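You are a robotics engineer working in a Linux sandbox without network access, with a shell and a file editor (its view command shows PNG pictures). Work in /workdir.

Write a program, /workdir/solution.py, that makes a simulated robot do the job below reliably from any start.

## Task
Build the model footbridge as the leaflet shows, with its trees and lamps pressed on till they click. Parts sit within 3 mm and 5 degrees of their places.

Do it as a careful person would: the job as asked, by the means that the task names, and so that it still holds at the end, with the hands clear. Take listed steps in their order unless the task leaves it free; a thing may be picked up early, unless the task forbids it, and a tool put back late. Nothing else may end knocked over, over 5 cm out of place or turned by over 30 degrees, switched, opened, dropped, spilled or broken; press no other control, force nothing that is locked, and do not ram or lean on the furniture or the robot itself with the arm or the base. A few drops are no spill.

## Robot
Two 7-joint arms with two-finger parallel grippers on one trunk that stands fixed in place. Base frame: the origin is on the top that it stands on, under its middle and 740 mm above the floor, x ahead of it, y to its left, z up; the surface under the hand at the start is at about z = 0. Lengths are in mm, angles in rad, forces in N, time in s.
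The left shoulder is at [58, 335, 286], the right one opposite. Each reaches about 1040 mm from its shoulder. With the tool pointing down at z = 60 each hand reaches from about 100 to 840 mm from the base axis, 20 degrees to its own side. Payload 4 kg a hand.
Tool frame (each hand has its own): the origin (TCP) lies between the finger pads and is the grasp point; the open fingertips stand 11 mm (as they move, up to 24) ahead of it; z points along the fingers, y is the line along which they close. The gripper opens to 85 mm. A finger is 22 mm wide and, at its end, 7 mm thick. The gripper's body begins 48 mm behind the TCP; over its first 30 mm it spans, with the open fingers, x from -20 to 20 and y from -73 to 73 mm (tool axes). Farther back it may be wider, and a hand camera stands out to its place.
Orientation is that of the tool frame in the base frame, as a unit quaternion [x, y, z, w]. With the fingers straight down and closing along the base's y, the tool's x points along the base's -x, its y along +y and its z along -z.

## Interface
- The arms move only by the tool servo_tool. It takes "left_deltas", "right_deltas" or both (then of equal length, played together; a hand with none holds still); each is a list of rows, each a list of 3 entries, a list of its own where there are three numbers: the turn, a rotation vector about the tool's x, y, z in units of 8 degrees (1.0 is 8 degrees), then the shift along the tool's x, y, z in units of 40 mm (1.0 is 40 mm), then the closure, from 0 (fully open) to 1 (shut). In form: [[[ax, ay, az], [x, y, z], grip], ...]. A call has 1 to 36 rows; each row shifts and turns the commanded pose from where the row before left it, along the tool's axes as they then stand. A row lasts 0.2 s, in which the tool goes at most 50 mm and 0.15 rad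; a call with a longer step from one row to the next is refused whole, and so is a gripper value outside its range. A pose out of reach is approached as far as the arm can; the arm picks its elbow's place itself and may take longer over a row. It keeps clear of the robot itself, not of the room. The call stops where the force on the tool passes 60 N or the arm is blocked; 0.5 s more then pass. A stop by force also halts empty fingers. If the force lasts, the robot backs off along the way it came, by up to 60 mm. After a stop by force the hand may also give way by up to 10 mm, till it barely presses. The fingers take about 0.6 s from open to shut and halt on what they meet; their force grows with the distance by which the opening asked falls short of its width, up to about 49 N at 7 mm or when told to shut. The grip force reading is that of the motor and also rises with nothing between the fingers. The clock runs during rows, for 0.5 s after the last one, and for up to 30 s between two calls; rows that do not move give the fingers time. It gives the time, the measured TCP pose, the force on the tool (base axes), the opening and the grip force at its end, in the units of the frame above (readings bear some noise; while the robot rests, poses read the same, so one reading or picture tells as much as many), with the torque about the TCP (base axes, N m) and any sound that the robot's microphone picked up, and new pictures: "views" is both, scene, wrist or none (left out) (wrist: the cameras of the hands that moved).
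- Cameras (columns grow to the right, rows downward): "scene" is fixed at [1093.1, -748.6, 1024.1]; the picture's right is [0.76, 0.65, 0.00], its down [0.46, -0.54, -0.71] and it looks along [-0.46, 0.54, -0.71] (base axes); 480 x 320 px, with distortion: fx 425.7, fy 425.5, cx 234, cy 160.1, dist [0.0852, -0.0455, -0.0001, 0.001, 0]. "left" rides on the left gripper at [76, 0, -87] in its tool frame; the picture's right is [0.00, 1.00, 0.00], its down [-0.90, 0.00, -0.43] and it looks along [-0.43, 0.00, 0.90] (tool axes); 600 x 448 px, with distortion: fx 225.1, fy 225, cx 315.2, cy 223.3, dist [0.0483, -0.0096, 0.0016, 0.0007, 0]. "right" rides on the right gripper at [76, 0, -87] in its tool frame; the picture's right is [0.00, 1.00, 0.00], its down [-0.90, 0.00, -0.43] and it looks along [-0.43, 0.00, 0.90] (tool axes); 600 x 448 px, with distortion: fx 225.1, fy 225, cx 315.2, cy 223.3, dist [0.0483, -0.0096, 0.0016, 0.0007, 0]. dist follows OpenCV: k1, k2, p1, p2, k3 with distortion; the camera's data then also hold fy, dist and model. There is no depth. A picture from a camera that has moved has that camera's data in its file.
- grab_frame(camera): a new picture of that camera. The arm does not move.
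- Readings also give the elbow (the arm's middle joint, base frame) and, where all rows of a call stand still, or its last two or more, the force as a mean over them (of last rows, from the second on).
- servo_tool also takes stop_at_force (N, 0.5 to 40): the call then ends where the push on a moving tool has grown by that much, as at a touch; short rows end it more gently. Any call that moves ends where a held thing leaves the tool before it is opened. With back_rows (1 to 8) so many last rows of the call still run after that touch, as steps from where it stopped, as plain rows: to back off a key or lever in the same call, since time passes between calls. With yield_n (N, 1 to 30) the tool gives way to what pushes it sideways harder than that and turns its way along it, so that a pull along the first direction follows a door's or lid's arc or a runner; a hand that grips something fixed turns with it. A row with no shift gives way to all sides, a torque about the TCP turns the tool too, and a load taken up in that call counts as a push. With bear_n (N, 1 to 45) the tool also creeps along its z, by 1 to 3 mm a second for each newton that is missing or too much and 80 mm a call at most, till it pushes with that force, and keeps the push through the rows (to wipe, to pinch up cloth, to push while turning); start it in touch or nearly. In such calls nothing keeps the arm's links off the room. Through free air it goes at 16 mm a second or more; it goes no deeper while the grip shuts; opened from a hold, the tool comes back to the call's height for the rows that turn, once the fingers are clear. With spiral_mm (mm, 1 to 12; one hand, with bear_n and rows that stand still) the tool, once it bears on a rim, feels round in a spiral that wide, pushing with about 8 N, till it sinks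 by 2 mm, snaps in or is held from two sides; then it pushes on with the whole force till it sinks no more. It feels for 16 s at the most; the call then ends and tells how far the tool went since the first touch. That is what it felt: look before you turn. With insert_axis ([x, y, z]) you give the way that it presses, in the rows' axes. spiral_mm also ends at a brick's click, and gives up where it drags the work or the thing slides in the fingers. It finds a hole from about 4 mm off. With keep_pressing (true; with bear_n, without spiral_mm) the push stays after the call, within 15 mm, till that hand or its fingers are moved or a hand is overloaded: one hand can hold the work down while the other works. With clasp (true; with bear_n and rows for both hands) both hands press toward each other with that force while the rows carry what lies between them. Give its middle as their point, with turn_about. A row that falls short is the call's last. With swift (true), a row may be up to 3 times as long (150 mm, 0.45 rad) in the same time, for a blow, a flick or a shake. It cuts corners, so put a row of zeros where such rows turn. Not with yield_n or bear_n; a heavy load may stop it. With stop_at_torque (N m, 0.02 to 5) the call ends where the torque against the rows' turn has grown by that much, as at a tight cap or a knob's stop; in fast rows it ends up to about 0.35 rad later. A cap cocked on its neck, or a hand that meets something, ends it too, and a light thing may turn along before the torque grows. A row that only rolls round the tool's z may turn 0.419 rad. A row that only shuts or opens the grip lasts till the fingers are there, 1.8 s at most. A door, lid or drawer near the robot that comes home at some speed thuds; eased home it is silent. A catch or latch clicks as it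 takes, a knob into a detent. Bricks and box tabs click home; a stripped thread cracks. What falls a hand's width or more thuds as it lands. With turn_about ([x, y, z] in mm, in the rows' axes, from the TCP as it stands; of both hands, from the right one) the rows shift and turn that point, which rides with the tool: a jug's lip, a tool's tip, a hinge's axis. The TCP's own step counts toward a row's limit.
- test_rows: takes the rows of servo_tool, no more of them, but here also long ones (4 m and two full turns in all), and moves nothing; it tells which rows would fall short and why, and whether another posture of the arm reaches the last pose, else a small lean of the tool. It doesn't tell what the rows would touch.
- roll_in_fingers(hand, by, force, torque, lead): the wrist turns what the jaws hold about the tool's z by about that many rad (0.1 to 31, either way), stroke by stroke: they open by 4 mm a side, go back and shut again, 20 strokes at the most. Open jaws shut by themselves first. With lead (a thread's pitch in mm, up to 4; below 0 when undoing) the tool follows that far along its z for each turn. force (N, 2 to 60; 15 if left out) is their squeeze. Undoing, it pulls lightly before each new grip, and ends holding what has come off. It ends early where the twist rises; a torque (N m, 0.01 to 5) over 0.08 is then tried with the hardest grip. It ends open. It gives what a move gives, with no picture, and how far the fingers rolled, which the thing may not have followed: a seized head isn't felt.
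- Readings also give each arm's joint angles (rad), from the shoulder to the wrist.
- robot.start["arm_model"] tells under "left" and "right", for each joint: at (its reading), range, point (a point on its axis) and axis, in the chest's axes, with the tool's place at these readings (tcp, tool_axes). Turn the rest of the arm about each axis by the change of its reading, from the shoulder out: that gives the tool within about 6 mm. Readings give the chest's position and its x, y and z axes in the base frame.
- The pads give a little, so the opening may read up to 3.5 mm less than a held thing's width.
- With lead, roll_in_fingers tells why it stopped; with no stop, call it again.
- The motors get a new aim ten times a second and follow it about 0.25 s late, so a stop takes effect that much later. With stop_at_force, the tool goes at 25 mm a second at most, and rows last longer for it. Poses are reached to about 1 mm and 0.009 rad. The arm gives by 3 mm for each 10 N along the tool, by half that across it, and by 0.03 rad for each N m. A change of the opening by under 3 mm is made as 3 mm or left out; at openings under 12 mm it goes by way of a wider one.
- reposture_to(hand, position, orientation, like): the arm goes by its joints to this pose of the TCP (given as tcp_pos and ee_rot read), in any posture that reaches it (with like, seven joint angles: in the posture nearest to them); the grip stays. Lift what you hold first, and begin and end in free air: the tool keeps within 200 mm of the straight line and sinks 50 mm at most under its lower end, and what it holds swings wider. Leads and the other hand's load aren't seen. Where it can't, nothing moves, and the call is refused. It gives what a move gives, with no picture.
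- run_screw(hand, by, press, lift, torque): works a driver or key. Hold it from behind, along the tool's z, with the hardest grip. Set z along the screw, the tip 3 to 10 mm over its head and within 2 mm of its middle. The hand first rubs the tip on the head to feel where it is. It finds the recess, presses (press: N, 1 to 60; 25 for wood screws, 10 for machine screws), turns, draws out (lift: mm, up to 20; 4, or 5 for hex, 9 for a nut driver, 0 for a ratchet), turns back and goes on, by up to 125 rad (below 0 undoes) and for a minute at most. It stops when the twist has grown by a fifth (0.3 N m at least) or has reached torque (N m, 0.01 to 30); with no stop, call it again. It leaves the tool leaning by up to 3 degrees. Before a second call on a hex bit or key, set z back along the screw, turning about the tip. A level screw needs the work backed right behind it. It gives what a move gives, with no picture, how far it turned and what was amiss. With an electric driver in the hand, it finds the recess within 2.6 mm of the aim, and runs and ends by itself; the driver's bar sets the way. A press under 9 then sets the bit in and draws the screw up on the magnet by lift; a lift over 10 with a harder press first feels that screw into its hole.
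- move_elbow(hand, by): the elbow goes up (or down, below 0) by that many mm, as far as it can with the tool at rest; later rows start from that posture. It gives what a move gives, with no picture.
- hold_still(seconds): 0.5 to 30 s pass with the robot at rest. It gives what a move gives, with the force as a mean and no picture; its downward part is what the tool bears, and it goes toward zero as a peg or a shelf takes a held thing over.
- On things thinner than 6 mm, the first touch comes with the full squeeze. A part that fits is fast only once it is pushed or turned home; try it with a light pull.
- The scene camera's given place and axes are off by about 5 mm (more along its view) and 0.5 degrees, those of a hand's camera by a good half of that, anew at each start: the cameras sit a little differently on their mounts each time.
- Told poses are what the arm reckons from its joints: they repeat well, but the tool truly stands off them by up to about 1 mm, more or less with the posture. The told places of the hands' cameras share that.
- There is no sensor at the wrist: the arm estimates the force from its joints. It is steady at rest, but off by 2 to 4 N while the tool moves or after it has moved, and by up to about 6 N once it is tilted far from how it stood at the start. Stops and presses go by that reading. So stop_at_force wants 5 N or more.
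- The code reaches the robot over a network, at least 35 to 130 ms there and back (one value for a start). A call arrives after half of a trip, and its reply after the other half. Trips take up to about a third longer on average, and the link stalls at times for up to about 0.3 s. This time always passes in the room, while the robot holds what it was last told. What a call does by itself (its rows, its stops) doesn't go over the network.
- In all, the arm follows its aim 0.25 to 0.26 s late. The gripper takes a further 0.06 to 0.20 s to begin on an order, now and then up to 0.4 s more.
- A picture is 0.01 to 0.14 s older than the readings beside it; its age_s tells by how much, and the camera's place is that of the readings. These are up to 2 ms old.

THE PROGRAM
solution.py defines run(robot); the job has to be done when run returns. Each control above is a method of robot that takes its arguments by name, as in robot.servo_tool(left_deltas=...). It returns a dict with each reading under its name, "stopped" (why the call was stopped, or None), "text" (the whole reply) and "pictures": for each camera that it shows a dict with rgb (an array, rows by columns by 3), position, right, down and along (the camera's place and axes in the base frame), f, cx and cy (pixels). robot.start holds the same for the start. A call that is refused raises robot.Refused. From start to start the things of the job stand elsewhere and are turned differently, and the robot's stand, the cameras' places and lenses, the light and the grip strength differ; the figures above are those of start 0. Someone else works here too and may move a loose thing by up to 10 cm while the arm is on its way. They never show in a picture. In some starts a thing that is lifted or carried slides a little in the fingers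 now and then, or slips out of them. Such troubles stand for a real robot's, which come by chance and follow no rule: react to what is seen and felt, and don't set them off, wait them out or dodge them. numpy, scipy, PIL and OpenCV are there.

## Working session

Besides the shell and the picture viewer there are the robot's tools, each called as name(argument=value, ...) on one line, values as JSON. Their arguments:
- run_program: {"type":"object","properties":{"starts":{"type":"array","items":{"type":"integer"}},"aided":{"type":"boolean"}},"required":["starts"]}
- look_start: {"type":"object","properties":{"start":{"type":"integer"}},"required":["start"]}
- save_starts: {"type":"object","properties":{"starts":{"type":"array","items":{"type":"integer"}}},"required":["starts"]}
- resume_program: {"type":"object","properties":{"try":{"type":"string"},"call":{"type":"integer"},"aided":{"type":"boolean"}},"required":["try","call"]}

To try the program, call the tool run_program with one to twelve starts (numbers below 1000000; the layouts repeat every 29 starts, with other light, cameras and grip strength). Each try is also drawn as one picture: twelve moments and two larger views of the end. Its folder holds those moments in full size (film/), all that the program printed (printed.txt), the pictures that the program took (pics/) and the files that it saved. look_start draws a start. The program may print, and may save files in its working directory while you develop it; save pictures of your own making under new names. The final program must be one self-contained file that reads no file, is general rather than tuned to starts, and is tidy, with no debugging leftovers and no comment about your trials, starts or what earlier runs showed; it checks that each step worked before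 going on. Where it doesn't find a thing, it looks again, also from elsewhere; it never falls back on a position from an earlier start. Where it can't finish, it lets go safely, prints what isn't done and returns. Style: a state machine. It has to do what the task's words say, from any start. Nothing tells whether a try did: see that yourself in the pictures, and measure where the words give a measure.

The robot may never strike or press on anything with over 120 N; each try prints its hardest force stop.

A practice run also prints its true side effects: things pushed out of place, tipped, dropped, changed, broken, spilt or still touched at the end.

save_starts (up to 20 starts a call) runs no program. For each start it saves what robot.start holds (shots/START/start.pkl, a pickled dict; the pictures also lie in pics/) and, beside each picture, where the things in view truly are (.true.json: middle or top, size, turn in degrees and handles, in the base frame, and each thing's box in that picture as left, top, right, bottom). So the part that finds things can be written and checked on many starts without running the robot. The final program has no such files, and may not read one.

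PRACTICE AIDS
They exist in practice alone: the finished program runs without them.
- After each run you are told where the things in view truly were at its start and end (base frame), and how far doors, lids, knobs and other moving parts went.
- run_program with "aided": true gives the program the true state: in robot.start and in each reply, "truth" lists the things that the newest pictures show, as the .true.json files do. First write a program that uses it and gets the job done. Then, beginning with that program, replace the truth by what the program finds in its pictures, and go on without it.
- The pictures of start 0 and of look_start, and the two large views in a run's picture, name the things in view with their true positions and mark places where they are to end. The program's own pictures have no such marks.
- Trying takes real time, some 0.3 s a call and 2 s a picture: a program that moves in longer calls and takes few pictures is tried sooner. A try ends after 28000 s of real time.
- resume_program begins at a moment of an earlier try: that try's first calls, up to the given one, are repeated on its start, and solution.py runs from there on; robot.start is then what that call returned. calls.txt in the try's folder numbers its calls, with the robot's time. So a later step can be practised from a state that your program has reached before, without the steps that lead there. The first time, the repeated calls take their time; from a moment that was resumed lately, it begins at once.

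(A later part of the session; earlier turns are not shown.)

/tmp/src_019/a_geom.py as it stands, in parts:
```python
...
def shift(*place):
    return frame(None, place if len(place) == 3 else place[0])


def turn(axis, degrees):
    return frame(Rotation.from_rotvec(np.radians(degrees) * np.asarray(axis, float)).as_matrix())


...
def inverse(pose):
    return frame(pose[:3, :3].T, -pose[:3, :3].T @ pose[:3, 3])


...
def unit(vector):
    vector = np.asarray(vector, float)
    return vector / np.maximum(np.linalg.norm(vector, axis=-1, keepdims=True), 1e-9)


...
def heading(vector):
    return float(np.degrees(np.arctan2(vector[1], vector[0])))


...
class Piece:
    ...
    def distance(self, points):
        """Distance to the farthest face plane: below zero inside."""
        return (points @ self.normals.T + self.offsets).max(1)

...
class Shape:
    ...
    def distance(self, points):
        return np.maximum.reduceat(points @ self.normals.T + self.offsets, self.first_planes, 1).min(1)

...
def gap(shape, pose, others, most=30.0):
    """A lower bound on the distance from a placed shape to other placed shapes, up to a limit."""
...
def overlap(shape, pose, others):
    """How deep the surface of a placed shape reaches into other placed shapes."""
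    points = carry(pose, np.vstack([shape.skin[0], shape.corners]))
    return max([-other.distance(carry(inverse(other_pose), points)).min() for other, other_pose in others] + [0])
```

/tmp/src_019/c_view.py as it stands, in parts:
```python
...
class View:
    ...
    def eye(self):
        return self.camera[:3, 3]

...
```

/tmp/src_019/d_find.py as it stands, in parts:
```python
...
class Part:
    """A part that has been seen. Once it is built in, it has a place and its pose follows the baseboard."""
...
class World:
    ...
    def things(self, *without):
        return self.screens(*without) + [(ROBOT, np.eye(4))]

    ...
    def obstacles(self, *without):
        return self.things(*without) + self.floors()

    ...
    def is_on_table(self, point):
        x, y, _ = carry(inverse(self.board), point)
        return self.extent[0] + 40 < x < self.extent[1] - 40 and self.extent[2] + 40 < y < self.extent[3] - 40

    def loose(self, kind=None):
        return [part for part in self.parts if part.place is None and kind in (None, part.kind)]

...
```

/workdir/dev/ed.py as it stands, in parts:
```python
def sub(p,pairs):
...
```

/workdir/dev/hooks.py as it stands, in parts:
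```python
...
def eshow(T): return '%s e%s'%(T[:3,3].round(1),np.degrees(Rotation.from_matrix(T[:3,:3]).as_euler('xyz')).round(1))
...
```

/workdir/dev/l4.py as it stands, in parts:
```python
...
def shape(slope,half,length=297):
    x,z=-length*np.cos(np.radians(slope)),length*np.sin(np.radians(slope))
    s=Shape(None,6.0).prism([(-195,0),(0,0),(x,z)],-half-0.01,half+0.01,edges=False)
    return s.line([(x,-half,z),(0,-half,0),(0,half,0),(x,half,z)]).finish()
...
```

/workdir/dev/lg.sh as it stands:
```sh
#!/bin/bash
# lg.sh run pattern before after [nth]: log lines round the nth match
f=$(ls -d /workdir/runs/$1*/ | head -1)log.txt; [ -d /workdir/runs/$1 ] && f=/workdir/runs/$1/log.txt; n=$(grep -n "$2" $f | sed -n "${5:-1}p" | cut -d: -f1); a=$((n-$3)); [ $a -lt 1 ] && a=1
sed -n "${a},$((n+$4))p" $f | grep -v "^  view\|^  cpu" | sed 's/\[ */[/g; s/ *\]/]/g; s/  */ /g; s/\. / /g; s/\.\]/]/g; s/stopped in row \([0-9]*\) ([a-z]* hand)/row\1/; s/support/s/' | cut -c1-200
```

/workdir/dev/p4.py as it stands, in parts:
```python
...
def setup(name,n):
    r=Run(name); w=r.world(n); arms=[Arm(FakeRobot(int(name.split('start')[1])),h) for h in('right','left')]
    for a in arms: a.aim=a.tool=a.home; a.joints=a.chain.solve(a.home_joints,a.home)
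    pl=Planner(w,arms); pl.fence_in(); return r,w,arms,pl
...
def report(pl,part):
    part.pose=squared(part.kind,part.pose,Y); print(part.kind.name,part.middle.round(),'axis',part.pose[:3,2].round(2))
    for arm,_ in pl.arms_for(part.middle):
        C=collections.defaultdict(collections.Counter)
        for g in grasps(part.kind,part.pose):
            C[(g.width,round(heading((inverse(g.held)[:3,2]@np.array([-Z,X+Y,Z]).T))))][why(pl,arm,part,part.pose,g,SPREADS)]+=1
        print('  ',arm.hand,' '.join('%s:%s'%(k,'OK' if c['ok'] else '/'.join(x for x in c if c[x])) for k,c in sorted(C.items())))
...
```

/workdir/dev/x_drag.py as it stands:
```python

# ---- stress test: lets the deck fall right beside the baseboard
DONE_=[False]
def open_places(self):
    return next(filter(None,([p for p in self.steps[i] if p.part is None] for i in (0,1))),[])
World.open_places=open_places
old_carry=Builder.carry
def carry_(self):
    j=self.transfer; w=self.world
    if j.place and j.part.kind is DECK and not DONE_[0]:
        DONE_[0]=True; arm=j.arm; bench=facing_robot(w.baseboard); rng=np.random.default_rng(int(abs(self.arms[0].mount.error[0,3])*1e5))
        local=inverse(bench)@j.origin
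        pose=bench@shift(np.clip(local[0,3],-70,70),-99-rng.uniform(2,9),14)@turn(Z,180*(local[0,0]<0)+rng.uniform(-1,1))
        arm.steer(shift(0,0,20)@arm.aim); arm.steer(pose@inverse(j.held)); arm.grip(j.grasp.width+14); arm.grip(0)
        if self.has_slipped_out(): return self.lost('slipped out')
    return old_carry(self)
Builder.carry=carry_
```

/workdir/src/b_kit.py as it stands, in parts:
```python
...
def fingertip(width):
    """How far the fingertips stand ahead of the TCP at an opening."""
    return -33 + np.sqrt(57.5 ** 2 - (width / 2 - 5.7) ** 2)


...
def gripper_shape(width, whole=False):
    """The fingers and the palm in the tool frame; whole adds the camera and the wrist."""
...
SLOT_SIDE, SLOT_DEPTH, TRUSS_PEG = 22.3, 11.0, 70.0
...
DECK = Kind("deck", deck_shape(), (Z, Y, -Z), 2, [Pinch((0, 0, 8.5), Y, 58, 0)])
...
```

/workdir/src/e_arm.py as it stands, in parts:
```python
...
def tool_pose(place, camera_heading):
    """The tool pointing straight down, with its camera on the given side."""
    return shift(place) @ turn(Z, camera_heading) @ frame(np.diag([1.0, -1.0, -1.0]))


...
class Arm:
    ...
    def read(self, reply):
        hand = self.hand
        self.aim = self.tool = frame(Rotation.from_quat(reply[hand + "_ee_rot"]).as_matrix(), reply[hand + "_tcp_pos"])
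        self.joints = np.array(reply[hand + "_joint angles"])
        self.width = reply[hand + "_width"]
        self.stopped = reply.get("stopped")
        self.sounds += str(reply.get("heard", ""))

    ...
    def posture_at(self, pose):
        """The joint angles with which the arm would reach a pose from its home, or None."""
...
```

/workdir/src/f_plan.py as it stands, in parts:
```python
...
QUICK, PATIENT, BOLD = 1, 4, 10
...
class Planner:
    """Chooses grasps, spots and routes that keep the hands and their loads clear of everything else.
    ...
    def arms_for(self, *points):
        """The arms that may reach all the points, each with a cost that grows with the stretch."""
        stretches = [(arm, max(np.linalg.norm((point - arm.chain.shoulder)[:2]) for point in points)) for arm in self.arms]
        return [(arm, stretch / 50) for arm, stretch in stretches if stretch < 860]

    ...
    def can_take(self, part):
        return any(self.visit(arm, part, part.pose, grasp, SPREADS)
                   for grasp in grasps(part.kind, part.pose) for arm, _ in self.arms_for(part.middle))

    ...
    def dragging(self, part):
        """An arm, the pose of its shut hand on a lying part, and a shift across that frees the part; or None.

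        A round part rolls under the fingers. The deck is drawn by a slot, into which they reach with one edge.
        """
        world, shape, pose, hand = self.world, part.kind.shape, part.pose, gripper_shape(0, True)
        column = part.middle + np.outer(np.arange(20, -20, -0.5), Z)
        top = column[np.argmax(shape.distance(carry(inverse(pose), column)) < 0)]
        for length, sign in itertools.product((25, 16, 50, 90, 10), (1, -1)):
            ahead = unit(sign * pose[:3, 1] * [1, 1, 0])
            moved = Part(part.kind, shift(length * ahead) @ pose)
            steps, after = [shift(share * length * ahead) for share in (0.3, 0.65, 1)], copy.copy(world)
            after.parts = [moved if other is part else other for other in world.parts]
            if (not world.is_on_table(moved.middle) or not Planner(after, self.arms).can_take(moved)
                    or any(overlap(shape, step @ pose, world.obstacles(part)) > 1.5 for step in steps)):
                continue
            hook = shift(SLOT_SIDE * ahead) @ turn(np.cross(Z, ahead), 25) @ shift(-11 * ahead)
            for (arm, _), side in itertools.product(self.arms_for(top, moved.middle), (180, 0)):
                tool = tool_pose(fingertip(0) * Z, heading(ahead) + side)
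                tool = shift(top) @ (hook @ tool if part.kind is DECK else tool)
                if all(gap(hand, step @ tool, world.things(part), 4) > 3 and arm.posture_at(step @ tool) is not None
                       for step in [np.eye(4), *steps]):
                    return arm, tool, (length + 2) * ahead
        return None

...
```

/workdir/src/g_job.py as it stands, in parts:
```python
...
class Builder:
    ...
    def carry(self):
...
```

run_program(starts=[2,7,12])

```text
start 2: the program ran to its end; ended at 368 s after 199 calls; force stops 0; side effects: none; picture: runs/021_start2/film.png
truly, at the start (base frame, mm): bridge baseboard middle [455.0, -70.0, 25.0], turned 90.0 degrees; bridge deck middle [580.0, -142.0, 20.0], turned 94.0 degrees; bridge pier middle [510.0, 201.0, 36.0], turned -130.0 degrees; bridge stair middle [452.0, 267.0, 38.0], turned -11.0 degrees; bridge truss middle [505.0, -380.0, 55.0], turned -180.0 degrees; bridge pier middle [563.0, 283.0, 36.0], turned 56.0 degrees; bridge stair middle [681.0, 288.0, 38.0], turned -103.0 degrees; bridge truss middle [505.0, -435.0, 55.0], turned -180.0 degrees; cross beam middle [481.0, -317.0, 17.0], turned -75.0 degrees; cross beam middle [669.0, -358.0, 17.0], turned -154.0 degrees; cross beam middle [672.0, -193.0, 17.0], turned -164.0 degrees; model street lamp middle [625.0, 105.0, 54.0], turned 90.0 degrees; model tree middle [377.0, 326.0, 27.0], turned 81.0 degrees; model street lamp middle [625.0, 160.0, 54.0], turned 90.0 degrees; model tree middle [371.0, 182.0, 27.0], turned 104.0 degrees; bridge project board middle [525.0, -70.0, 11.0], turned 90.0 degrees
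truly, at the end (base frame, mm): bridge baseboard middle [455.0, -70.0, 25.0], turned 90.0 degrees; bridge deck middle [455.0, -70.0, 72.0], turned 90.0 degrees; bridge pier middle [455.0, 35.0, 52.0], turned -89.0 degrees; bridge stair middle [452.0, 267.0, 38.0], turned -11.0 degrees; bridge truss middle [505.0, -380.0, 55.0], turned -180.0 degrees; bridge pier middle [455.0, -175.0, 52.0], turned -90.0 degrees; bridge stair middle [681.0, 288.0, 38.0], turned -103.0 degrees; bridge truss middle [505.0, -435.0, 55.0], turned -180.0 degrees; cross beam middle [481.0, -317.0, 17.0], turned -75.0 degrees; cross beam middle [669.0, -358.0, 17.0], turned -154.0 degrees; cross beam middle [672.0, -193.0, 17.0], turned -164.0 degrees; model street lamp middle [625.0, 105.0, 54.0], turned 90.0 degrees; model tree middle [374.0, 327.0, 27.0], turned 170.0 degrees; model street lamp middle [625.0, 160.0, 54.0], turned 90.0 degrees; model tree middle [369.0, 181.0, 27.0], turned -166.0 degrees; orange t-shirt middle [180.0, -544.0, 39.0], its own corners (two of the hem, then the upper outer ends) [[185.0, -463.0, 6.0], [203.0, -539.0, 5.0], [82.0, -560.0, 5.0], [253.0, -483.0, 7.0]], the middle of its top edge [127.0, -636.0, 6.0], 17% lying open
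Setback: the deck slipped out
Setback: no deck is to be had
  return _methods._mean(a, axis=axis, dtype=dtype,
  ret = ret.dtype.type(ret / rcount)
Not in place: stair, stair, truss, truss, cross beam, cross beam, cross beam, tree, tree, lamp, lamp
views 50 calls 100 cpu 127

start 7: the program ran to its end; ended at 397 s after 201 calls; force stops 0; side effects: none; picture: runs/021_start7/film.png
truly, at the start (base frame, mm): bridge baseboard middle [455.0, -70.0, 25.0], turned 90.0 degrees; bridge deck middle [610.0, -70.0, 20.0], turned 90.0 degrees; bridge pier middle [566.0, 213.0, 36.0], turned 156.0 degrees; bridge stair middle [379.0, 171.0, 38.0], turned 5.0 degrees; bridge truss middle [505.0, -380.0, 55.0], turned -180.0 degrees; bridge pier middle [525.0, 275.0, 36.0], turned 90.0 degrees; bridge stair middle [401.0, 378.0, 26.0], turned -87.0 degrees; bridge truss middle [505.0, -435.0, 55.0], turned -180.0 degrees; cross beam middle [668.0, -268.0, 17.0], turned -85.0 degrees; cross beam middle [679.0, -126.0, 17.0], turned -146.0 degrees; cross beam middle [502.0, -308.0, 17.0], turned -45.0 degrees; model street lamp middle [625.0, 105.0, 54.0], turned 90.0 degrees; model tree middle [462.0, 280.0, 27.0], turned 124.0 degrees; model street lamp middle [625.0, 160.0, 54.0], turned 90.0 degrees; model tree middle [674.0, 208.0, 27.0], turned -106.0 degrees; bridge project board middle [525.0, -70.0, 11.0], turned 90.0 degrees
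truly, at the end (base frame, mm): bridge baseboard middle [455.0, -70.0, 25.0], turned 90.0 degrees; bridge deck middle [456.0, -69.0, 72.0], turned 90.0 degrees; bridge pier middle [455.0, -175.0, 52.0], turned 90.0 degrees; bridge stair middle [379.0, 171.0, 38.0], turned 5.0 degrees; bridge truss middle [505.0, -380.0, 55.0], turned 180.0 degrees; bridge pier middle [456.0, 35.0, 52.0], turned 90.0 degrees; bridge stair middle [401.0, 378.0, 26.0], turned -87.0 degrees; bridge truss middle [505.0, -435.0, 55.0], turned 180.0 degrees; cross beam middle [668.0, -268.0, 17.0], turned -85.0 degrees; cross beam middle [679.0, -126.0, 17.0], turned -146.0 degrees; cross beam middle [502.0, -308.0, 17.0], turned -45.0 degrees; model street lamp middle [625.0, 105.0, 54.0], turned 90.0 degrees; model tree middle [460.0, 279.0, 27.0], turned -147.0 degrees; model street lamp middle [625.0, 160.0, 54.0], turned 90.0 degrees; model tree middle [672.0, 209.0, 27.0], turned 164.0 degrees; orange t-shirt middle [180.0, -544.0, 39.0], its own corners (two of the hem, then the upper outer ends) [[185.0, -463.0, 6.0], [203.0, -539.0, 5.0], [82.0, -560.0, 5.0], [253.0, -483.0, 7.0]], the middle of its top edge [127.0, -636.0, 6.0], 17% lying open
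Setback: the deck slipped out
Setback: no deck is to be had
  return _methods._mean(a, axis=axis, dtype=dtype,
  ret = ret.dtype.type(ret / rcount)
Not in place: stair, stair, truss, truss, cross beam, cross beam, cross beam, tree, tree, lamp, lamp
views 50 calls 101 cpu 92

start 12: the program ran to its end; ended at 759 s after 316 calls; force stops 0; side effects: none; picture: runs/021_start12/film.png
truly, at the start (base frame, mm): bridge baseboard middle [455.0, -70.0, 25.0], turned 90.0 degrees; bridge deck middle [610.0, -70.0, 20.0], turned 90.0 degrees; bridge pier middle [525.0, 195.0, 36.0], turned 90.0 degrees; bridge stair middle [547.0, 378.0, 26.0], turned -76.0 degrees; bridge truss middle [505.0, -380.0, 55.0], turned -180.0 degrees; bridge pier middle [507.0, 296.0, 36.0], turned 74.0 degrees; bridge stair middle [338.0, 269.0, 26.0], turned -69.0 degrees; bridge truss middle [505.0, -435.0, 55.0], turned -180.0 degrees; cross beam middle [423.0, -339.0, 17.0], turned 52.0 degrees; cross beam middle [659.0, -251.0, 17.0], turned -114.0 degrees; cross beam middle [564.0, -239.0, 17.0], turned 16.0 degrees; model street lamp middle [625.0, 105.0, 54.0], turned 90.0 degrees; model tree middle [403.0, 303.0, 27.0], turned 171.0 degrees; model street lamp middle [625.0, 160.0, 54.0], turned 90.0 degrees; model tree middle [456.0, 197.0, 27.0], turned 170.0 degrees; bridge project board middle [525.0, -70.0, 11.0], turned 90.0 degrees
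truly, at the end (base frame, mm): bridge baseboard middle [455.0, -70.0, 25.0], turned 90.0 degrees; bridge deck middle [563.0, -70.0, 20.0], turned 90.0 degrees; bridge pier middle [455.0, 35.0, 52.0], turned 90.0 degrees; bridge stair middle [547.0, 378.0, 26.0], turned -76.0 degrees; bridge truss middle [505.0, -380.0, 55.0], turned -180.0 degrees; bridge pier middle [455.0, -174.0, 52.0], turned -90.0 degrees; bridge stair middle [338.0, 269.0, 26.0], turned -69.0 degrees; bridge truss middle [505.0, -435.0, 55.0], turned -180.0 degrees; cross beam middle [423.0, -339.0, 17.0], turned 52.0 degrees; cross beam middle [659.0, -251.0, 17.0], turned -114.0 degrees; cross beam middle [564.0, -239.0, 17.0], turned 16.0 degrees; model street lamp middle [625.0, 105.0, 54.0], turned 90.0 degrees; model tree middle [401.0, 301.0, 27.0], turned -139.0 degrees; model street lamp middle [625.0, 160.0, 54.0], turned 90.0 degrees; model tree middle [455.0, 196.0, 27.0], turned -120.0 degrees; orange t-shirt middle [180.0, -544.0, 39.0], its own corners (two of the hem, then the upper outer ends) [[185.0, -463.0, 6.0], [203.0, -539.0, 5.0], [82.0, -560.0, 5.0], [253.0, -483.0, 7.0]], the middle of its top edge [128.0, -636.0, 6.0], 17% lying open
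Setback: the deck slipped out
Setback: no deck is to be had
Setback: no deck is to be had
Setback: no deck is to be had
Setback: no deck is to be had
Setback: no deck is to be had
Setback: no deck is to be had
Setback: no deck is to be had
Setback: no deck is to be had
Setback: no deck is to be had
Setback: no deck is to be had
Setback: no deck is to be had
Setback: no deck is to be had
Setback: no deck is to be had
Not in place: deck, stair, stair, truss, truss, cross beam, cross beam, cross beam, tree, tree, lamp, lamp
views 84 calls 139 cpu 284
```

```bash
cd /workdir && grep -n "DRAG\|SETBACK\|FREE\|part deck\|cpu" runs/021_start12/log.txt | head -60 | cut -c1-200; dev/lg.sh 021_start2 DRAG 2 16
```

```text
48:  part deck [610.7 -69.9  19.5] [ 0.  0. 90.] 0.73 c0.89
62:  cpu 45 s
68:  cpu 4 s
106:  cpu 3 s
144:  cpu 3 s
166:  SETBACK the deck slipped out
188:  part deck [562.8 -70.2  19.5] [  0.   -0.  -89.9] 0.68 c0.94
191:  cpu 13 s
192:FREE
193:  DRAG None
195:  SETBACK no deck is to be had
196:  cpu 3 s
217:  part deck [562.8 -70.1  19.5] [-0.  -0.  90.2] 0.69 c0.95
221:  cpu 13 s
222:FREE
224:  SETBACK no deck is to be had
245:  part deck [563.  -70.2  19.5] [ 0.  -0.  90.1] 0.69 c0.94
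249:  cpu 13 s
250:FREE
251:  DRAG None
253:  SETBACK no deck is to be had
274:  part deck [562.8 -70.1  19.5] [-0.   0.  90.1] 0.67 c0.95
278:  cpu 13 s
279:FREE
281:  SETBACK no deck is to be had
302:  part deck [562.8 -70.3  19.5] [ -0.   -0.  -89.9] 0.68 c0.95
306:  cpu 12 s
307:FREE
308:  DRAG None
310:  SETBACK no deck is to be had
311:  cpu 3 s
332:  part deck [562.9 -70.2  19.5] [ 0.   0.  90.2] 0.72 c0.94
336:  cpu 14 s
337:FREE
339:  SETBACK no deck is to be had
360:  part deck [563.  -70.3  19.5] [ 0.  -0.  90.2] 0.69 c0.93
364:  cpu 12 s
365:FREE
366:  DRAG None
368:  SETBACK no deck is to be had
389:  part deck [562.9 -70.2  19.5] [ -0.   -0.  -89.8] 0.69 c0.94
393:  cpu 12 s
394:FREE
396:  SETBACK no deck is to be had
417:  part deck [562.8 -70.2  19.5] [ -0.   -0.  -89.8] 0.70 c0.94
421:  cpu 14 s
422:FREE
423:  DRAG None
425:  SETBACK no deck is to be had
426:  cpu 3 s
447:  part deck [562.9 -70.3  19.5] [ -0.   -0.  -89.8] 0.71 c0.92
451:  cpu 14 s
452:FREE
454:  SETBACK no deck is to be had
475:  part deck [562.9 -70.3  19.5] [-0.   0.  90.2] 0.67 c0.94
479:  cpu 14 s
480:FREE
481:  DRAG None
483:  SETBACK no deck is to be had
484:  cpu 3 s
FREE
 DRAG ('right', '[582.5 -140.3 53.6] e[180 -25 179.2]', array([27 , -0.39, 0]))
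 t252.9 r tcp[582.9 -140 73.3] w0.0 g41 F[0 2 2] 
 t256.5 r tcp[583.3 -140.1 50.5] w0.0 g41 F[-1 1 2] row15: touch 
 t259.3 r tcp[607.6 -139.4 49.7] w0.0 g41 F[-5 3 7] 
 t260.6 r tcp[609.2 -140.1 87.1] w0.0 g41 F[-0 3 1] 
 t262.6 r tcp[608.9 -140.6 86.4] w85.1 g0 F[-0 2 1] 
 FORGET deck [560 -140 19]
 SETBACK no deck is to be had
SEARCH
 t266.7 r tcp[489.9 -167.3 140.8] w85.1 g0 F[-0 2 2] 
 t271.4 r tcp[559.8 -140.1 162] w85.1 g0 F[0 2 2] 
 t275.3 r tcp[559.7 -139.7 161.7] w85.1 g0 F[-0 1 2] 
 t279.1 r tcp[560 -140.2 161.3] w85.1 g0 F[-1 2 1] 
```

```bash
cd /workdir && cat dev/p4.py; sed -n 186,194p runs/021_start12/log.txt | cut -c1-200; sed -n 44,62p runs/021_start12/log.txt | cut -c1-160
```

```text
exec(open('/workdir/dev/r1.py').read())
import collections
class FakeRobot:
    def __init__(s,n): s.start=pickle.load(open('/workdir/shots/%d/start.pkl'%(n%29 if n%29!=14 else 43),'rb'))
def setup(name,n):
    r=Run(name); w=r.world(n); arms=[Arm(FakeRobot(int(name.split('start')[1])),h) for h in('right','left')]
    for a in arms: a.aim=a.tool=a.home; a.joints=a.chain.solve(a.home_joints,a.home)
    pl=Planner(w,arms); pl.fence_in(); return r,w,arms,pl
def why(pl,arm,part,pose,g,spreads):
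    w=pl.world; tool=pose@inverse(g.held); j=arm.posture_at(tool)
    if j is None: return 'ik'
    shut=gripper_shape(g.width,True)
    if gap(shut,tool,w.floors(),2)<1.2: return 'floor'
    for q in w.parts:
        if q is not part and gap(shut,tool,[(q.kind.shape,q.pose)],3)<2: return q.kind.name
    if gap(shut,tool,w.things(part),3)<2: return 'leaflet/robot'
    if not pl.hand_room(part,pose,g,spreads): return 'spread'
    if not pl.visit(arm,part,pose,g,spreads): return 'follow'
    return 'ok'
def report(pl,part):
    part.pose=squared(part.kind,part.pose,Y); print(part.kind.name,part.middle.round(),'axis',part.pose[:3,2].round(2))
    for arm,_ in pl.arms_for(part.middle):
        C=collections.defaultdict(collections.Counter)
        for g in grasps(part.kind,part.pose):
            C[(g.width,round(heading((inverse(g.held)[:3,2]@np.array([-Z,X+Y,Z]).T))))][why(pl,arm,part,part.pose,g,SPREADS)]+=1
        print('  ',arm.hand,' '.join('%s:%s'%(k,'OK' if c['ok'] else '/'.join(x for x in c if c[x])) for k,c in sorted(C.items())))
def tshow(j,w):
    if not j: return 'None'
    tool=j.part.pose@inverse(j.held); end=j.goal(w)@inverse(j.held)
    return '%s %s %s %s cost %.0f width %d open %.0f/%.0f lean %.0f/%.0f tcp %s'%(j.part.kind.name,j.part.middle.round(),j.arm.hand,'seat' if j.place else eshow(j.end),j.cost,j.grasp.width,j.opening,j.release,lean(tool),lean(end),inverse(j.held)[:3,3].round())
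if A2 and ':' in A2[0]:
  for a in A2:
    name,n=a.split(':'); r,w,arms,pl=setup(name,int(n)); places=w.open_places()
    for p in w.loose(places[0].kind): report(pl,p)
    t0=time.time(); print(tshow(pl.next_transfer(places,1) or pl.next_transfer(places,4),w),'%.0fs'%(time.time()-t0))
  part lamp [625.3 160.3  54. ] [-0. -0. 90.] 0.79 c0.20
  part lamp [625.1 105.3  54. ] [ 0. -0. 90.] 0.77 c0.21
  part deck [562.8 -70.2  19.5] [  0.   -0.  -89.9] 0.68 c0.94
CHOOSE
  t257.5 r tcp[ 405.4 -514.7  330.8] w85.3 g0 F[ 2.  0. -2.]  
  cpu 13 s
FREE
  DRAG None
  FORGET deck [563. -70.  20.]
  view 18 left
  t94.4 l tcp[585.5 269.6 203.1] w85.3 g0 F[-2.  1.  0.]  
  view 19 left
  calibrate True 9 [-0.56 -2.25 -0.06] r[-0.07  0.1  -0.14] [455.4 -70.   28. ] e[-0.   0.  90.1]
  part deck [610.7 -69.9  19.5] [ 0.  0. 90.] 0.73 c0.89
  part truss [ 505.1 -435.1   54.7] [ -0.  -0. 180.] 0.65 c0.90
  part truss [ 505.2 -380.1   54.7] [  0.   0. 180.] 0.64 c0.72
  part pier [525.3 195.5  36.2] [  0.   -0.  -89.9] 0.68 c0.71
  part pier [507.3 296.4  36.1] [  -0.     0.  -106.2] 0.67 c0.72
  part stair [338.  269.2  25.5] [ -0.  -0. -69.] 0.61 c0.86
  part stair [547.2 378.8  25.5] [  0.    0.  -75.8] 0.61 c0.83
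  part tree [456.2 197.4  27.2] [ 90.  -85.9  60.6] 0.72 c0.83
  part tree [403.  302.9  26.9] [ 90.  -48.7  41.2] 0.77 c0.77
  part cross beam [ 423.3 -339.2   16.5] [-0.   0.  51.7] 0.79 c0.86
  part cross beam [ 564.4 -239.1   16.5] [ 0.   0.  15.8] 0.75 c0.91
  part cross beam [ 659.3 -251.1   16.5] [  -0.     0.  -113.9] 0.80 c0.93
  part lamp [625.3 160.3  54. ] [   0.    0. -106.] 0.79 c0.20
  part lamp [625.1 105.3  54. ] [  -0.     0.  -100.3] 0.77 c0.21
  cpu 45 s
```

```bash
cd /workdir && cat > /tmp/t1.py <<'E'
exec(open('/workdir/dev/p4.py').read())
r,w,arms,pl=setup('021_start12',34)
print([ (i,s['state']) for i,s in enumerate(r.snaps)][26:36] if hasattr(r,'snaps') else '')
part=w.loose(DECK)[0] if w.loose(DECK) else None
print(part and part.middle)
E
python /tmp/t1.py; cat dev/r1.py
```

```text
[(26, 'grasp'), (27, 'align'), (28, 'check'), (29, 'check'), (30, 'approach'), (31, 'grasp'), (32, 'search'), (33, 'search'), (34, 'search'), (35, 'search')]
None
import sys; A2=sys.argv[1:]; sys.argv=sys.argv[:1]
exec(open('/workdir/dev/meas.py').read())
KIND={k.name:k for k in (PIER,DECK,STAIR,TRUSS,BEAM,TREE,LAMP)}
class Run:
    def __init__(s,d):
        s.d=d if '/' in d else '/workdir/runs/'+d; D=pickle.load(open(s.d+'/snaps.pkl','rb')); s.snaps=D['snaps']; s.end=D['end']; s.start=D['start']
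    def mounts(s,ws):
        M={}
        for h,(e,hue) in ws['mounts'].items():
            f=[x for x in s.snaps if x['hand']==h][0]; M[h]=Mount(f['pic'],f['tool']); M[h].error=e.copy(); M[h].board_hue=hue
        return M
    def view(s,n,M=None):
        e=s.snaps[n]; M=M or s.mounts(s.end); pic=dict(e['pic']); pic['rgb']=cv2.imread(s.d+'/v%03d.png'%n)[:,:,::-1].copy()
        v=View(pic,M[e['hand']],e['tool'],e['width']); v.name='%d %s'%(n,e['state']); v.hand=e['hand']; v.state=e['state']; v.job=e['world']['job']; return v
    def world(s,n=None):
        ws=s.end if n is None or n>=len(s.snaps) else s.snaps[n]['world']; w=World(); w.baseboard,w.board,w.leaflet,w.extent=ws['baseboard'],ws['board'],ws['leaflet'],ws['extent']
        for k,p,pl in ws['parts']:
            w.parts.append(Part(KIND[k],p))
            if pl is not None: w.parts[-1].place=w.places[pl]; w.places[pl].part=w.parts[-1]
        return w
def eshow(T): return '%s e%s'%(T[:3,3].round(2),np.degrees(Rotation.from_matrix(T[:3,:3]).as_euler('xyz')).round(2))
def pshow(T): return '%s r%s'%(T[:3,3].round(2),np.degrees(rotvec(T)).round(2))
```

```bash
cd /workdir && cat > /tmp/t1.py <<'E'
exec(open('/workdir/dev/p4.py').read())
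r,w,arms,pl=setup('021_start12',34)
part=Part(DECK,shift(562.8,-70.2,12)@turn(Z,-89.9)); w.parts.append(part); pl.patience=PATIENT
pose=part.pose; shape=DECK.shape; hand=gripper_shape(0,True)
column = part.middle + np.outer(np.arange(20, -20, -0.5), Z)
top = column[np.argmax(shape.distance(carry(inverse(pose), column)) < 0)]
report(pl,part)
for length, sign in itertools.product((25, 16, 50, 90, 10), (1, -1)):
    ahead = unit(sign * pose[:3, 1] * [1, 1, 0])
    moved = Part(part.kind, shift(length * ahead) @ pose)
    steps, after = [shift(share * length * ahead) for share in (0.3, 0.65, 1)], copy.copy(w)
    after.parts = [moved if other is part else other for other in w.parts]
    print(length,ahead.round(),w.is_on_table(moved.middle),Planner(after, arms).can_take(moved),[round(overlap(shape, step @ pose, w.obstacles(part)),1) for step in steps])
    hook = shift(SLOT_SIDE * ahead) @ turn(np.cross(Z, ahead), 25) @ shift(-11 * ahead)
    for (arm, _), side in itertools.product(pl.arms_for(top, moved.middle), (180, 0)):
        tool = shift(top)@hook@tool_pose(fingertip(0) * Z, heading(ahead) + side)
        print('   ',arm.hand,side,[(round(gap(hand, step @ tool, w.things(part), 4),1), arm.posture_at(step @ tool) is not None) for step in [np.eye(4), *steps]])
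E
python /tmp/t1.py 2>&1 | sed 's/np.float64//g' | head -40
```

```text
deck [563. -70.  20.] axis [0. 0. 1.]
   right (58, -60):floor (58, -45):floor (58, -30):floor (58, -15):floor (58, 0):floor (58, 15):floor (58, 30):floor (58, 45):ik (58, 60):ik
   left (58, -60):ik (58, -45):ik (58, -30):ik (58, -15):floor (58, 0):floor (58, 15):floor (58, 30):floor (58, 45):floor (58, 60):floor
25 [1. 0. 0.] True True [(0.1), (0.1), (0.1)]
    right 180 [(4, False), (4, False), (4, False), (4, False)]
    right 0 [(4, False), (4, False), (4, False), (4, False)]
    left 180 [(4, False), (4, False), (4, False), (4, False)]
    left 0 [(4, False), (4, False), (4, False), (4, False)]
25 [-1. -0. -0.] True False [(0.1), (6.9), (6.9)]
    right 180 [(4, True), (4, True), (4, True), (4, True)]
    right 0 [(4, True), (4, True), (4, True), (4, True)]
    left 180 [(4, True), (4, True), (4, True), (4, True)]
    left 0 [(4, True), (4, True), (4, True), (4, True)]
16 [1. 0. 0.] True True [(0.1), (0.1), (0.1)]
    right 180 [(4, False), (4, False), (4, False), (4, False)]
    right 0 [(4, False), (4, False), (4, False), (4, False)]
    left 180 [(4, False), (4, False), (4, False), (4, False)]
    left 0 [(4, False), (4, False), (4, False), (4, False)]
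16 [-1. -0. -0.] True False [(0.1), (2.1), (6.9)]
    right 180 [(4, True), (4, True), (4, True), (4, True)]
    right 0 [(4, True), (4, True), (4, True), (4, True)]
    left 180 [(4, True), (4, True), (4, True), (4, True)]
    left 0 [(4, True), (4, True), (4, True), (4, True)]
50 [1. 0. 0.] True True [(0.1), (0.1), (0.1)]
    right 180 [(4, False), (4, False), (4, False), (4, False)]
    right 0 [(4, False), (4, False), (4, False), (4, False)]
    left 180 [(4, False), (4, False), (4, False), (4, False)]
    left 0 [(4, False), (4, False), (4, False), (4, False)]
50 [-1. -0. -0.] True False [(6.6), (6.9), (7.0)]
    right 180 [(4, True), (4, True), (4, True), (4, True)]
    right 0 [(4, True), (4, True), (4, True), (4, True)]
    left 180 [(4, True), (4, True), (4, True), (4, True)]
    left 0 [(4, True), (4, True), (4, True), (4, True)]
90 [1. 0. 0.] True True [(0.1), (0.1), (0.1)]
    right 180 [(4, False), (4, False), (4, False), (4, False)]
    right 0 [(4, False), (4, False), (4, False), (4, False)]
    left 180 [(4, False), (4, False), (4, False), (4, False)]
    left 0 [(4, False), (4, False), (4, False), (4, False)]
90 [-1. -0. -0.] True False [(6.9), (7.0), (7.0)]
    right 180 [(4, True), (4, True), (4, True), (4, True)]
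```

```bash
cd /workdir && python3 - <<'E'
exec(open('/workdir/dev/ed.py').read())
sub('src/f_plan.py',[(("            hook = shift(SLOT_SIDE * ahead)","                if all(gap(hand, step @ tool"),'''            hooks = [shift(slot * ahead) @ turn(np.cross(Z, ahead), degrees) @ shift(-11 * np.sign(degrees) * ahead)
                     for degrees in (25, 15, -35) for slot in (SLOT_SIDE, -SLOT_SIDE)] if part.kind is DECK else [np.eye(4)]
            for hook, (arm, _), side in itertools.product(hooks, self.arms_for(top, moved.middle), (180, 0)):
                tool = shift(top) @ hook @ tool_pose(fingertip(0) * Z, heading(ahead) + side)
''')])
E
dev/build.sh dev/hooks.py dev/x_drag.py
cat > /tmp/t1.py <<'E'
exec(open('/workdir/dev/p4.py').read())
r,w,arms,pl=setup('021_start12',34)
part=Part(DECK,shift(562.8,-70.2,12)@turn(Z,-89.9)); w.parts.append(part); pl.patience=PATIENT
d=pl.dragging(part); print(d and (d[0].hand,eshow(d[1]),d[2]))
E
python /tmp/t1.py; cat dev/s7.py; head -20 dev/meas.py
```

```text
2412 solution.py
('right', '[540.77 -70.24  53.1 ] e[180.   25.    0.1]', array([27.  ,  0.05,  0.  ]))
# s7.py run kind [views a-b]: lists the sightings of a kind
import sys; ARGS=sys.argv[1:]; sys.argv=sys.argv[:1]
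exec(open('/workdir/dev/s6.py').read())
r=Run(ARGS[0]); kind=[k for n,k in KIND.items() if ARGS[1] in n][0]
if len(ARGS)>2:
    a,b=map(int,ARGS[2].split('-')); M=r.mounts(r.end); vs=[r.view(n,M) for n in range(a,b+1)]; w=r.world(b); w.levels=w.levels+[GROUND]
else:
    w,vs=first_survey(r); w=r.world(20); w.parts=[p for p in w.parts if p.kind is not kind]
old=Sighting.__init__; ALL=[]
def new(s,kind,palette,pose,levels,screens,obstacles):
    old(s,kind,palette,pose,levels,screens,obstacles); ALL.append(s)
    print(' guess',carry(pose,kind.shape.middle).round(),pose[:3,2].round(2),'->',carry(s.pose,kind.shape.middle).round(),s.pose[:3,2].round(2),'s%.2f c%.2f m%.1f'%(s.support,s.colour,s.merit),s.is_sound,'overlaps',[(i,round(o,1)) for i,ob in enumerate(obstacles) for o in [overlap(kind.shape,s.pose,[ob])] if o>1],len(obstacles))
Sighting.__init__=new
for i in range(w.missing(kind)):
    seen=find_part(kind,vs,w.random,w.levels,w.screens(),w.obstacles(),w.blanks(vs)); print('found',seen and eshow(seen.pose))
    if seen: w.parts.append(Part(kind,seen.pose))
best=sorted(ALL,key=lambda s:-s.merit)[0]
near=nearest_views(vs,carry(best.pose,kind.shape.middle),w.screens())
ims=[]
for v in near[:4]:
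    c=v.project(carry(best.pose,kind.shape.middle)[None])[0][0]
    ims.append(overlay(v,[(kind.shape,best.pose),(LEAFLET.shape,w.leaflet),(BOARD.shape,w.board)],420,box=(*c,60+kind.shape.radius/2)))
tile(ims,4)
import sys,pickle,glob,time
for f in sorted(glob.glob('/workdir/src/*.py')): exec(compile(open(f).read(),f,'exec'))
np.set_printoptions(precision=2, suppress=True, linewidth=160)
def V(f,hand):
    d=pickle.load(open(f,'rb')); L=d['last']
    tool=frame(Rotation.from_quat(L[hand+'_ee_rot']).as_matrix(),L[hand+'_tcp_pos'])
    v=View(d['pic'],MOUNT[hand],tool,L[hand+'_width']); v.name=f.split('/')[-1][:-4]; v.hand=hand; v.last=L
    return v
def ortho(s,T,x0,x1,y0,y1,res):
    xs=np.arange(x0,x1,res);ys=np.arange(y1,y0,-res); gx,gy=np.meshgrid(xs,ys)
    u,ok=s.project(carry(T,np.c_[gx.ravel(),gy.ravel(),0*gx.ravel()])); u[~ok]=-100; u=u.reshape(*gx.shape,2).astype(np.float32)
    return cv2.remap(np.ascontiguousarray(s.rgb),u[...,0],u[...,1],cv2.INTER_CUBIC)
def grid(im,x0,x1,y0,y1,res,step=10):
    im=im.copy(); o=im.copy()
    for x in np.arange(np.ceil(x0/step)*step,x1,step):
        c=int(round((x-x0)/res)); cv2.line(o,(c,0),(c,im.shape[0]),(0,255,255),1); cv2.putText(im,'%d'%x,(c+2,12),0,0.4,(255,0,255),1);cv2.putText(o,'%d'%x,(c+2,12),0,0.4,(255,0,255),1)
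    for y in np.arange(np.ceil(y0/step)*step,y1,step):
        r=int(round((y1-y)/res)); cv2.line(o,(0,r),(im.shape[1],r),(0,255,255),1); cv2.putText(im,'%d'%y,(2,r-2),0,0.4,(255,0,255),1);cv2.putText(o,'%d'%y,(2,r-2),0,0.4,(255,0,255),1)
    return cv2.addWeighted(im,0.65,o,0.35,0)
def og(v,T,x0,x1,y0,y1,res,step=10,gain=1): return grid(np.clip(ortho(v,T,x0,x1,y0,y1,res)*float(gain),0,255).astype(np.uint8),x0,x1,y0,y1,res,step)
```

```bash
cd /workdir && for k in lamp tree "cross beam" pier stair deck truss; do echo -n "$k: "; for f in runs/01[1-9]_*/log.txt runs/02*/log.txt; do grep "part $k" $f | grep -o "0\.[0-9]* c[-0-9.]*$" | sort -u | head -3; done | python3 -c "
import sys,numpy as np
a=np.array([[float(x.strip('c')) for x in l.split()] for l in sys.stdin]); print(len(a),'support',np.percentile(a[:,0],[0,5,25,50,100]).round(2),'colour',np.percentile(a[:,1],[0,5,25,50,100]).round(2))"; done; python dev/s7.py 017_start17 lamp | cut -c1-170 | tail -32; cat dev/s6.py
```

```text
lamp: 99 support [0.64 0.67 0.73 0.77 0.86] colour [0.04 0.11 0.18 0.22 0.43]
tree: 108 support [0.56 0.63 0.69 0.73 0.81] colour [0.63 0.69 0.74 0.77 0.88]
cross beam: 152 support [0.6  0.64 0.7  0.75 0.86] colour [0.22 0.74 0.84 0.89 0.96]
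pier: 113 support [0.5  0.59 0.64 0.67 0.78] colour [0.27 0.64 0.7  0.74 0.82]
stair: 107 support [0.45 0.54 0.59 0.64 0.79] colour [0.76 0.82 0.86 0.9  0.98]
deck: 71 support [0.53 0.56 0.6  0.68 0.79] colour [0.86 0.88 0.9  0.92 0.97]
truss: 109 support [0.33 0.53 0.58 0.64 0.7 ] colour [0.55 0.73 0.77 0.8  0.98]
 guess [627.  67.  54.] [ 0. -0.  1.] -> [629.  65.  54.] [ 0. -0.  1.] s0.68 c-0.01 m0.0 False overlaps [] 18
 guess [626.  66.  55.] [0.29 0.28 0.91] -> [628.  65.  54.] [0.28 0.3  0.91] s0.24 c-0.60 m0.0 False overlaps [] 18
 guess [630.  69.  54.] [ 0. -0.  1.] -> [629.  65.  54.] [ 0. -0.  1.] s0.68 c0.02 m2.1 False overlaps [] 18
 guess [627.  64.  58.] [-0.04  0.13  0.99] -> [629.  65.  54.] [ 0. -0.  1.] s0.68 c-0.02 m0.0 False overlaps [] 18
 guess [627.  66.  54.] [ 0. -0.  1.] -> [629.  65.  54.] [ 0. -0.  1.] s0.68 c-0.02 m0.0 False overlaps [] 18
 guess [ 196. -764.   21.] [-0.21  0.98  0.  ] -> [ 195. -770.   21.] [-0.23  0.97  0.  ] s0.15 c0.01 m0.0 False overlaps [] 18
 guess [ 180. -735.   21.] [0.61 0.79 0.  ] -> [ 178. -735.   21.] [ 0.57  0.82 -0.  ] s0.24 c-0.13 m0.0 False overlaps [] 18
 guess [ 171. -742.   17.] [ 0.64  0.73 -0.24] -> [ 171. -739.   16.] [ 0.61  0.76 -0.24] s0.24 c-0.07 m0.0 False overlaps [] 18
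 guess [ 222. -748.   31.] [-0.42  0.85  0.32] -> [ 222. -748.   32.] [-0.41  0.87  0.27] s0.11 c0.46 m0.0 False overlaps [] 18
 guess [ 230. -746.   38.] [-0.58  0.8   0.18] -> [ 228. -743.   38.] [-0.59  0.78  0.21] s0.14 c-0.25 m0.0 False overlaps [] 18
 guess [ 197. -763.   22.] [-0.16  0.9  -0.41] -> [ 197. -761.   21.] [-0.13  0.89 -0.43] s0.15 c-0.23 m0.0 False overlaps [(17, np.float64(1.7))] 18
 guess [ 192. -775.   21.] [-0.25  0.97  0.  ] -> [ 190. -771.   21.] [-0.12  0.99 -0.  ] s0.17 c0.00 m0.0 False overlaps [] 18
 guess [ 194. -768.   21.] [-0.23  0.97  0.  ] -> [ 193. -771.   21.] [-0.19  0.98  0.  ] s0.16 c0.02 m0.0 False overlaps [] 18
 guess [ 196. -776.   25.] [ 0.29  0.93 -0.21] -> [ 195. -777.   25.] [ 0.26  0.94 -0.2 ] s0.10 c-0.36 m0.0 False overlaps [] 18
 guess [ 196. -767.   21.] [-0.32  0.93 -0.15] -> [ 196. -767.   22.] [-0.26  0.94 -0.22] s0.12 c-0.00 m0.0 False overlaps [] 18
 guess [ 197. -768.   23.] [-0.24  0.97 -0.08] -> [ 196. -769.   24.] [-0.22  0.97 -0.05] s0.16 c0.06 m0.0 False overlaps [] 18
 guess [ 194. -768.   21.] [-0.29  0.96  0.  ] -> [ 194. -771.   21.] [-0.2   0.98 -0.  ] s0.16 c0.02 m0.0 False overlaps [] 18
 guess [ 194. -772.   22.] [-0.23  0.97 -0.  ] -> [ 192. -771.   21.] [-0.16  0.99 -0.  ] s0.16 c0.03 m0.0 False overlaps [] 18
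 guess [ 203. -763.   21.] [-0.38  0.92  0.  ] -> [ 202. -763.   21.] [-0.39  0.92 -0.  ] s0.09 c0.20 m0.0 False overlaps [] 18
 guess [ 101. -539.   21.] [-0.02 -1.    0.  ] -> [ 100. -544.   21.] [ 0.02 -1.    0.  ] s0.09 c-0.05 m0.0 False overlaps [] 18
 guess [ 191. -737.   37.] [-0.15  0.57 -0.81] -> [ 192. -739.   39.] [-0.05  0.69 -0.73] s0.26 c-0.09 m0.0 False overlaps [] 18
 guess [ 211. -755.   35.] [-0.33  0.94  0.07] -> [ 210. -754.   35.] [-0.36  0.93  0.1 ] s0.11 c-0.20 m0.0 False overlaps [] 18
 guess [ 218. -717.   66.] [ 0.61  0.76 -0.22] -> [ 216. -718.   66.] [ 0.55  0.8  -0.26] s0.13 c-0.08 m0.0 False overlaps [] 18
 guess [ 204. -765.   21.] [-0.35  0.94 -0.  ] -> [ 202. -767.   21.] [-0.43  0.9   0.  ] s0.12 c0.06 m0.0 False overlaps [] 18
 guess [ 202. -762.   21.] [-0.38  0.93 -0.  ] -> [ 202. -763.   21.] [-0.42  0.91  0.  ] s0.10 c0.15 m0.0 False overlaps [] 18
 guess [ 205. -752.   17.] [-0.21  0.97 -0.12] -> [ 209. -752.   19.] [-0.16  0.98 -0.07] s0.15 c-0.30 m0.0 False overlaps [] 18
 guess [ 203. -765.   21.] [-0.3   0.95 -0.  ] -> [ 202. -768.   21.] [-0.4   0.92  0.  ] s0.13 c-0.01 m0.0 False overlaps [] 18
 guess [ 200. -762.   21.] [-0.43  0.9  -0.03] -> [ 201. -762.   21.] [-0.44  0.9  -0.  ] s0.11 c0.06 m0.0 False overlaps [] 18
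 guess [ 199. -760.   23.] [-0.53  0.85  0.07] -> [ 198. -765.   22.] [-0.56  0.82  0.08] s0.13 c-0.28 m0.0 False overlaps [] 18
 guess [ 201. -761.   21.] [-0.37  0.92  0.15] -> [ 203. -762.   22.] [-0.31  0.95  0.1 ] s0.14 c0.36 m0.0 False overlaps [] 18
 guess [ 203. -761.   21.] [-0.38  0.92 -0.  ] -> [ 202. -762.   21.] [-0.44  0.9   0.  ] s0.11 c-0.04 m0.0 False overlaps [] 18
found None
exec(open('/workdir/dev/r1.py').read())
import json
# s6.py mode runs... : the first survey again, offline (mode b: bench only)
def truths(s):
    T={}
    for f in glob.glob('/workdir/shots/%d/pics/*.true.json'%(s%29 if s%29!=14 else 43)):
        J=json.load(open(f)); J=J if isinstance(J,list) else [x for v in J.values() if isinstance(v,list) for x in v]
        for t in J:
            if isinstance(t,dict) and 'centre' in t: T[t['name'],tuple(np.round(t['centre'],-1))]=t
    return list(T.values())
def first_survey(r):
    ns=list(itertools.takewhile(lambda n:r.snaps[n]['state'] in('survey','locate') and n<20,range(len(r.snaps))))
    ws=r.snaps[ns[-1]+1]['world']; M=r.mounts(r.end)
    for h in M: M[h].error=ws['mounts'][h][0]; M[h].board_hue=np.array([0.12,-0.3])
    vs=[r.view(n,M) for n in ns]; [v.colours() for v in vs]; w=World(); w.baseboard=ws['baseboard']; return w,vs[2:]
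if A2:
  for name in A2[1:]:
    r=Run(name); w,vs=first_survey(r); t0=time.time(); ok=w.find_bench(vs); line=name
    bl=[v.covered([(BASEBOARD.shape,w.baseboard)],2) for v in vs]
    for k,p in((BOARD,w.board),(LEAFLET,w.leaflet)):
        if p is None: line+=' NONE'; continue
        t,s=Palette(vs,k.look,bl).sums(p[None]); line+=' | %s %.0f c%.2f e%.2f'%(p[:2,3].round(),heading(p[:3,0]),t[0]/s[0],edge_support(vs,k.shape,p,[(BASEBOARD.shape,w.baseboard)])[0])
    line+=' %s'%np.round(w.extent)
    if A2[0]!='b':
        w.find_missing(vs)
        for k in KIND.values(): line+='\n   '+k.name+''.join(' %s t%.0f s%.2f c%.2f'%(p.middle.round(),angle_between(p.pose[:3,2],Z),p.seen.support,p.seen.colour) for p in w.loose(k))+' MISS'*w.missing(k)
    print(line,'%.0fs'%(time.time()-t0),flush=True)
```

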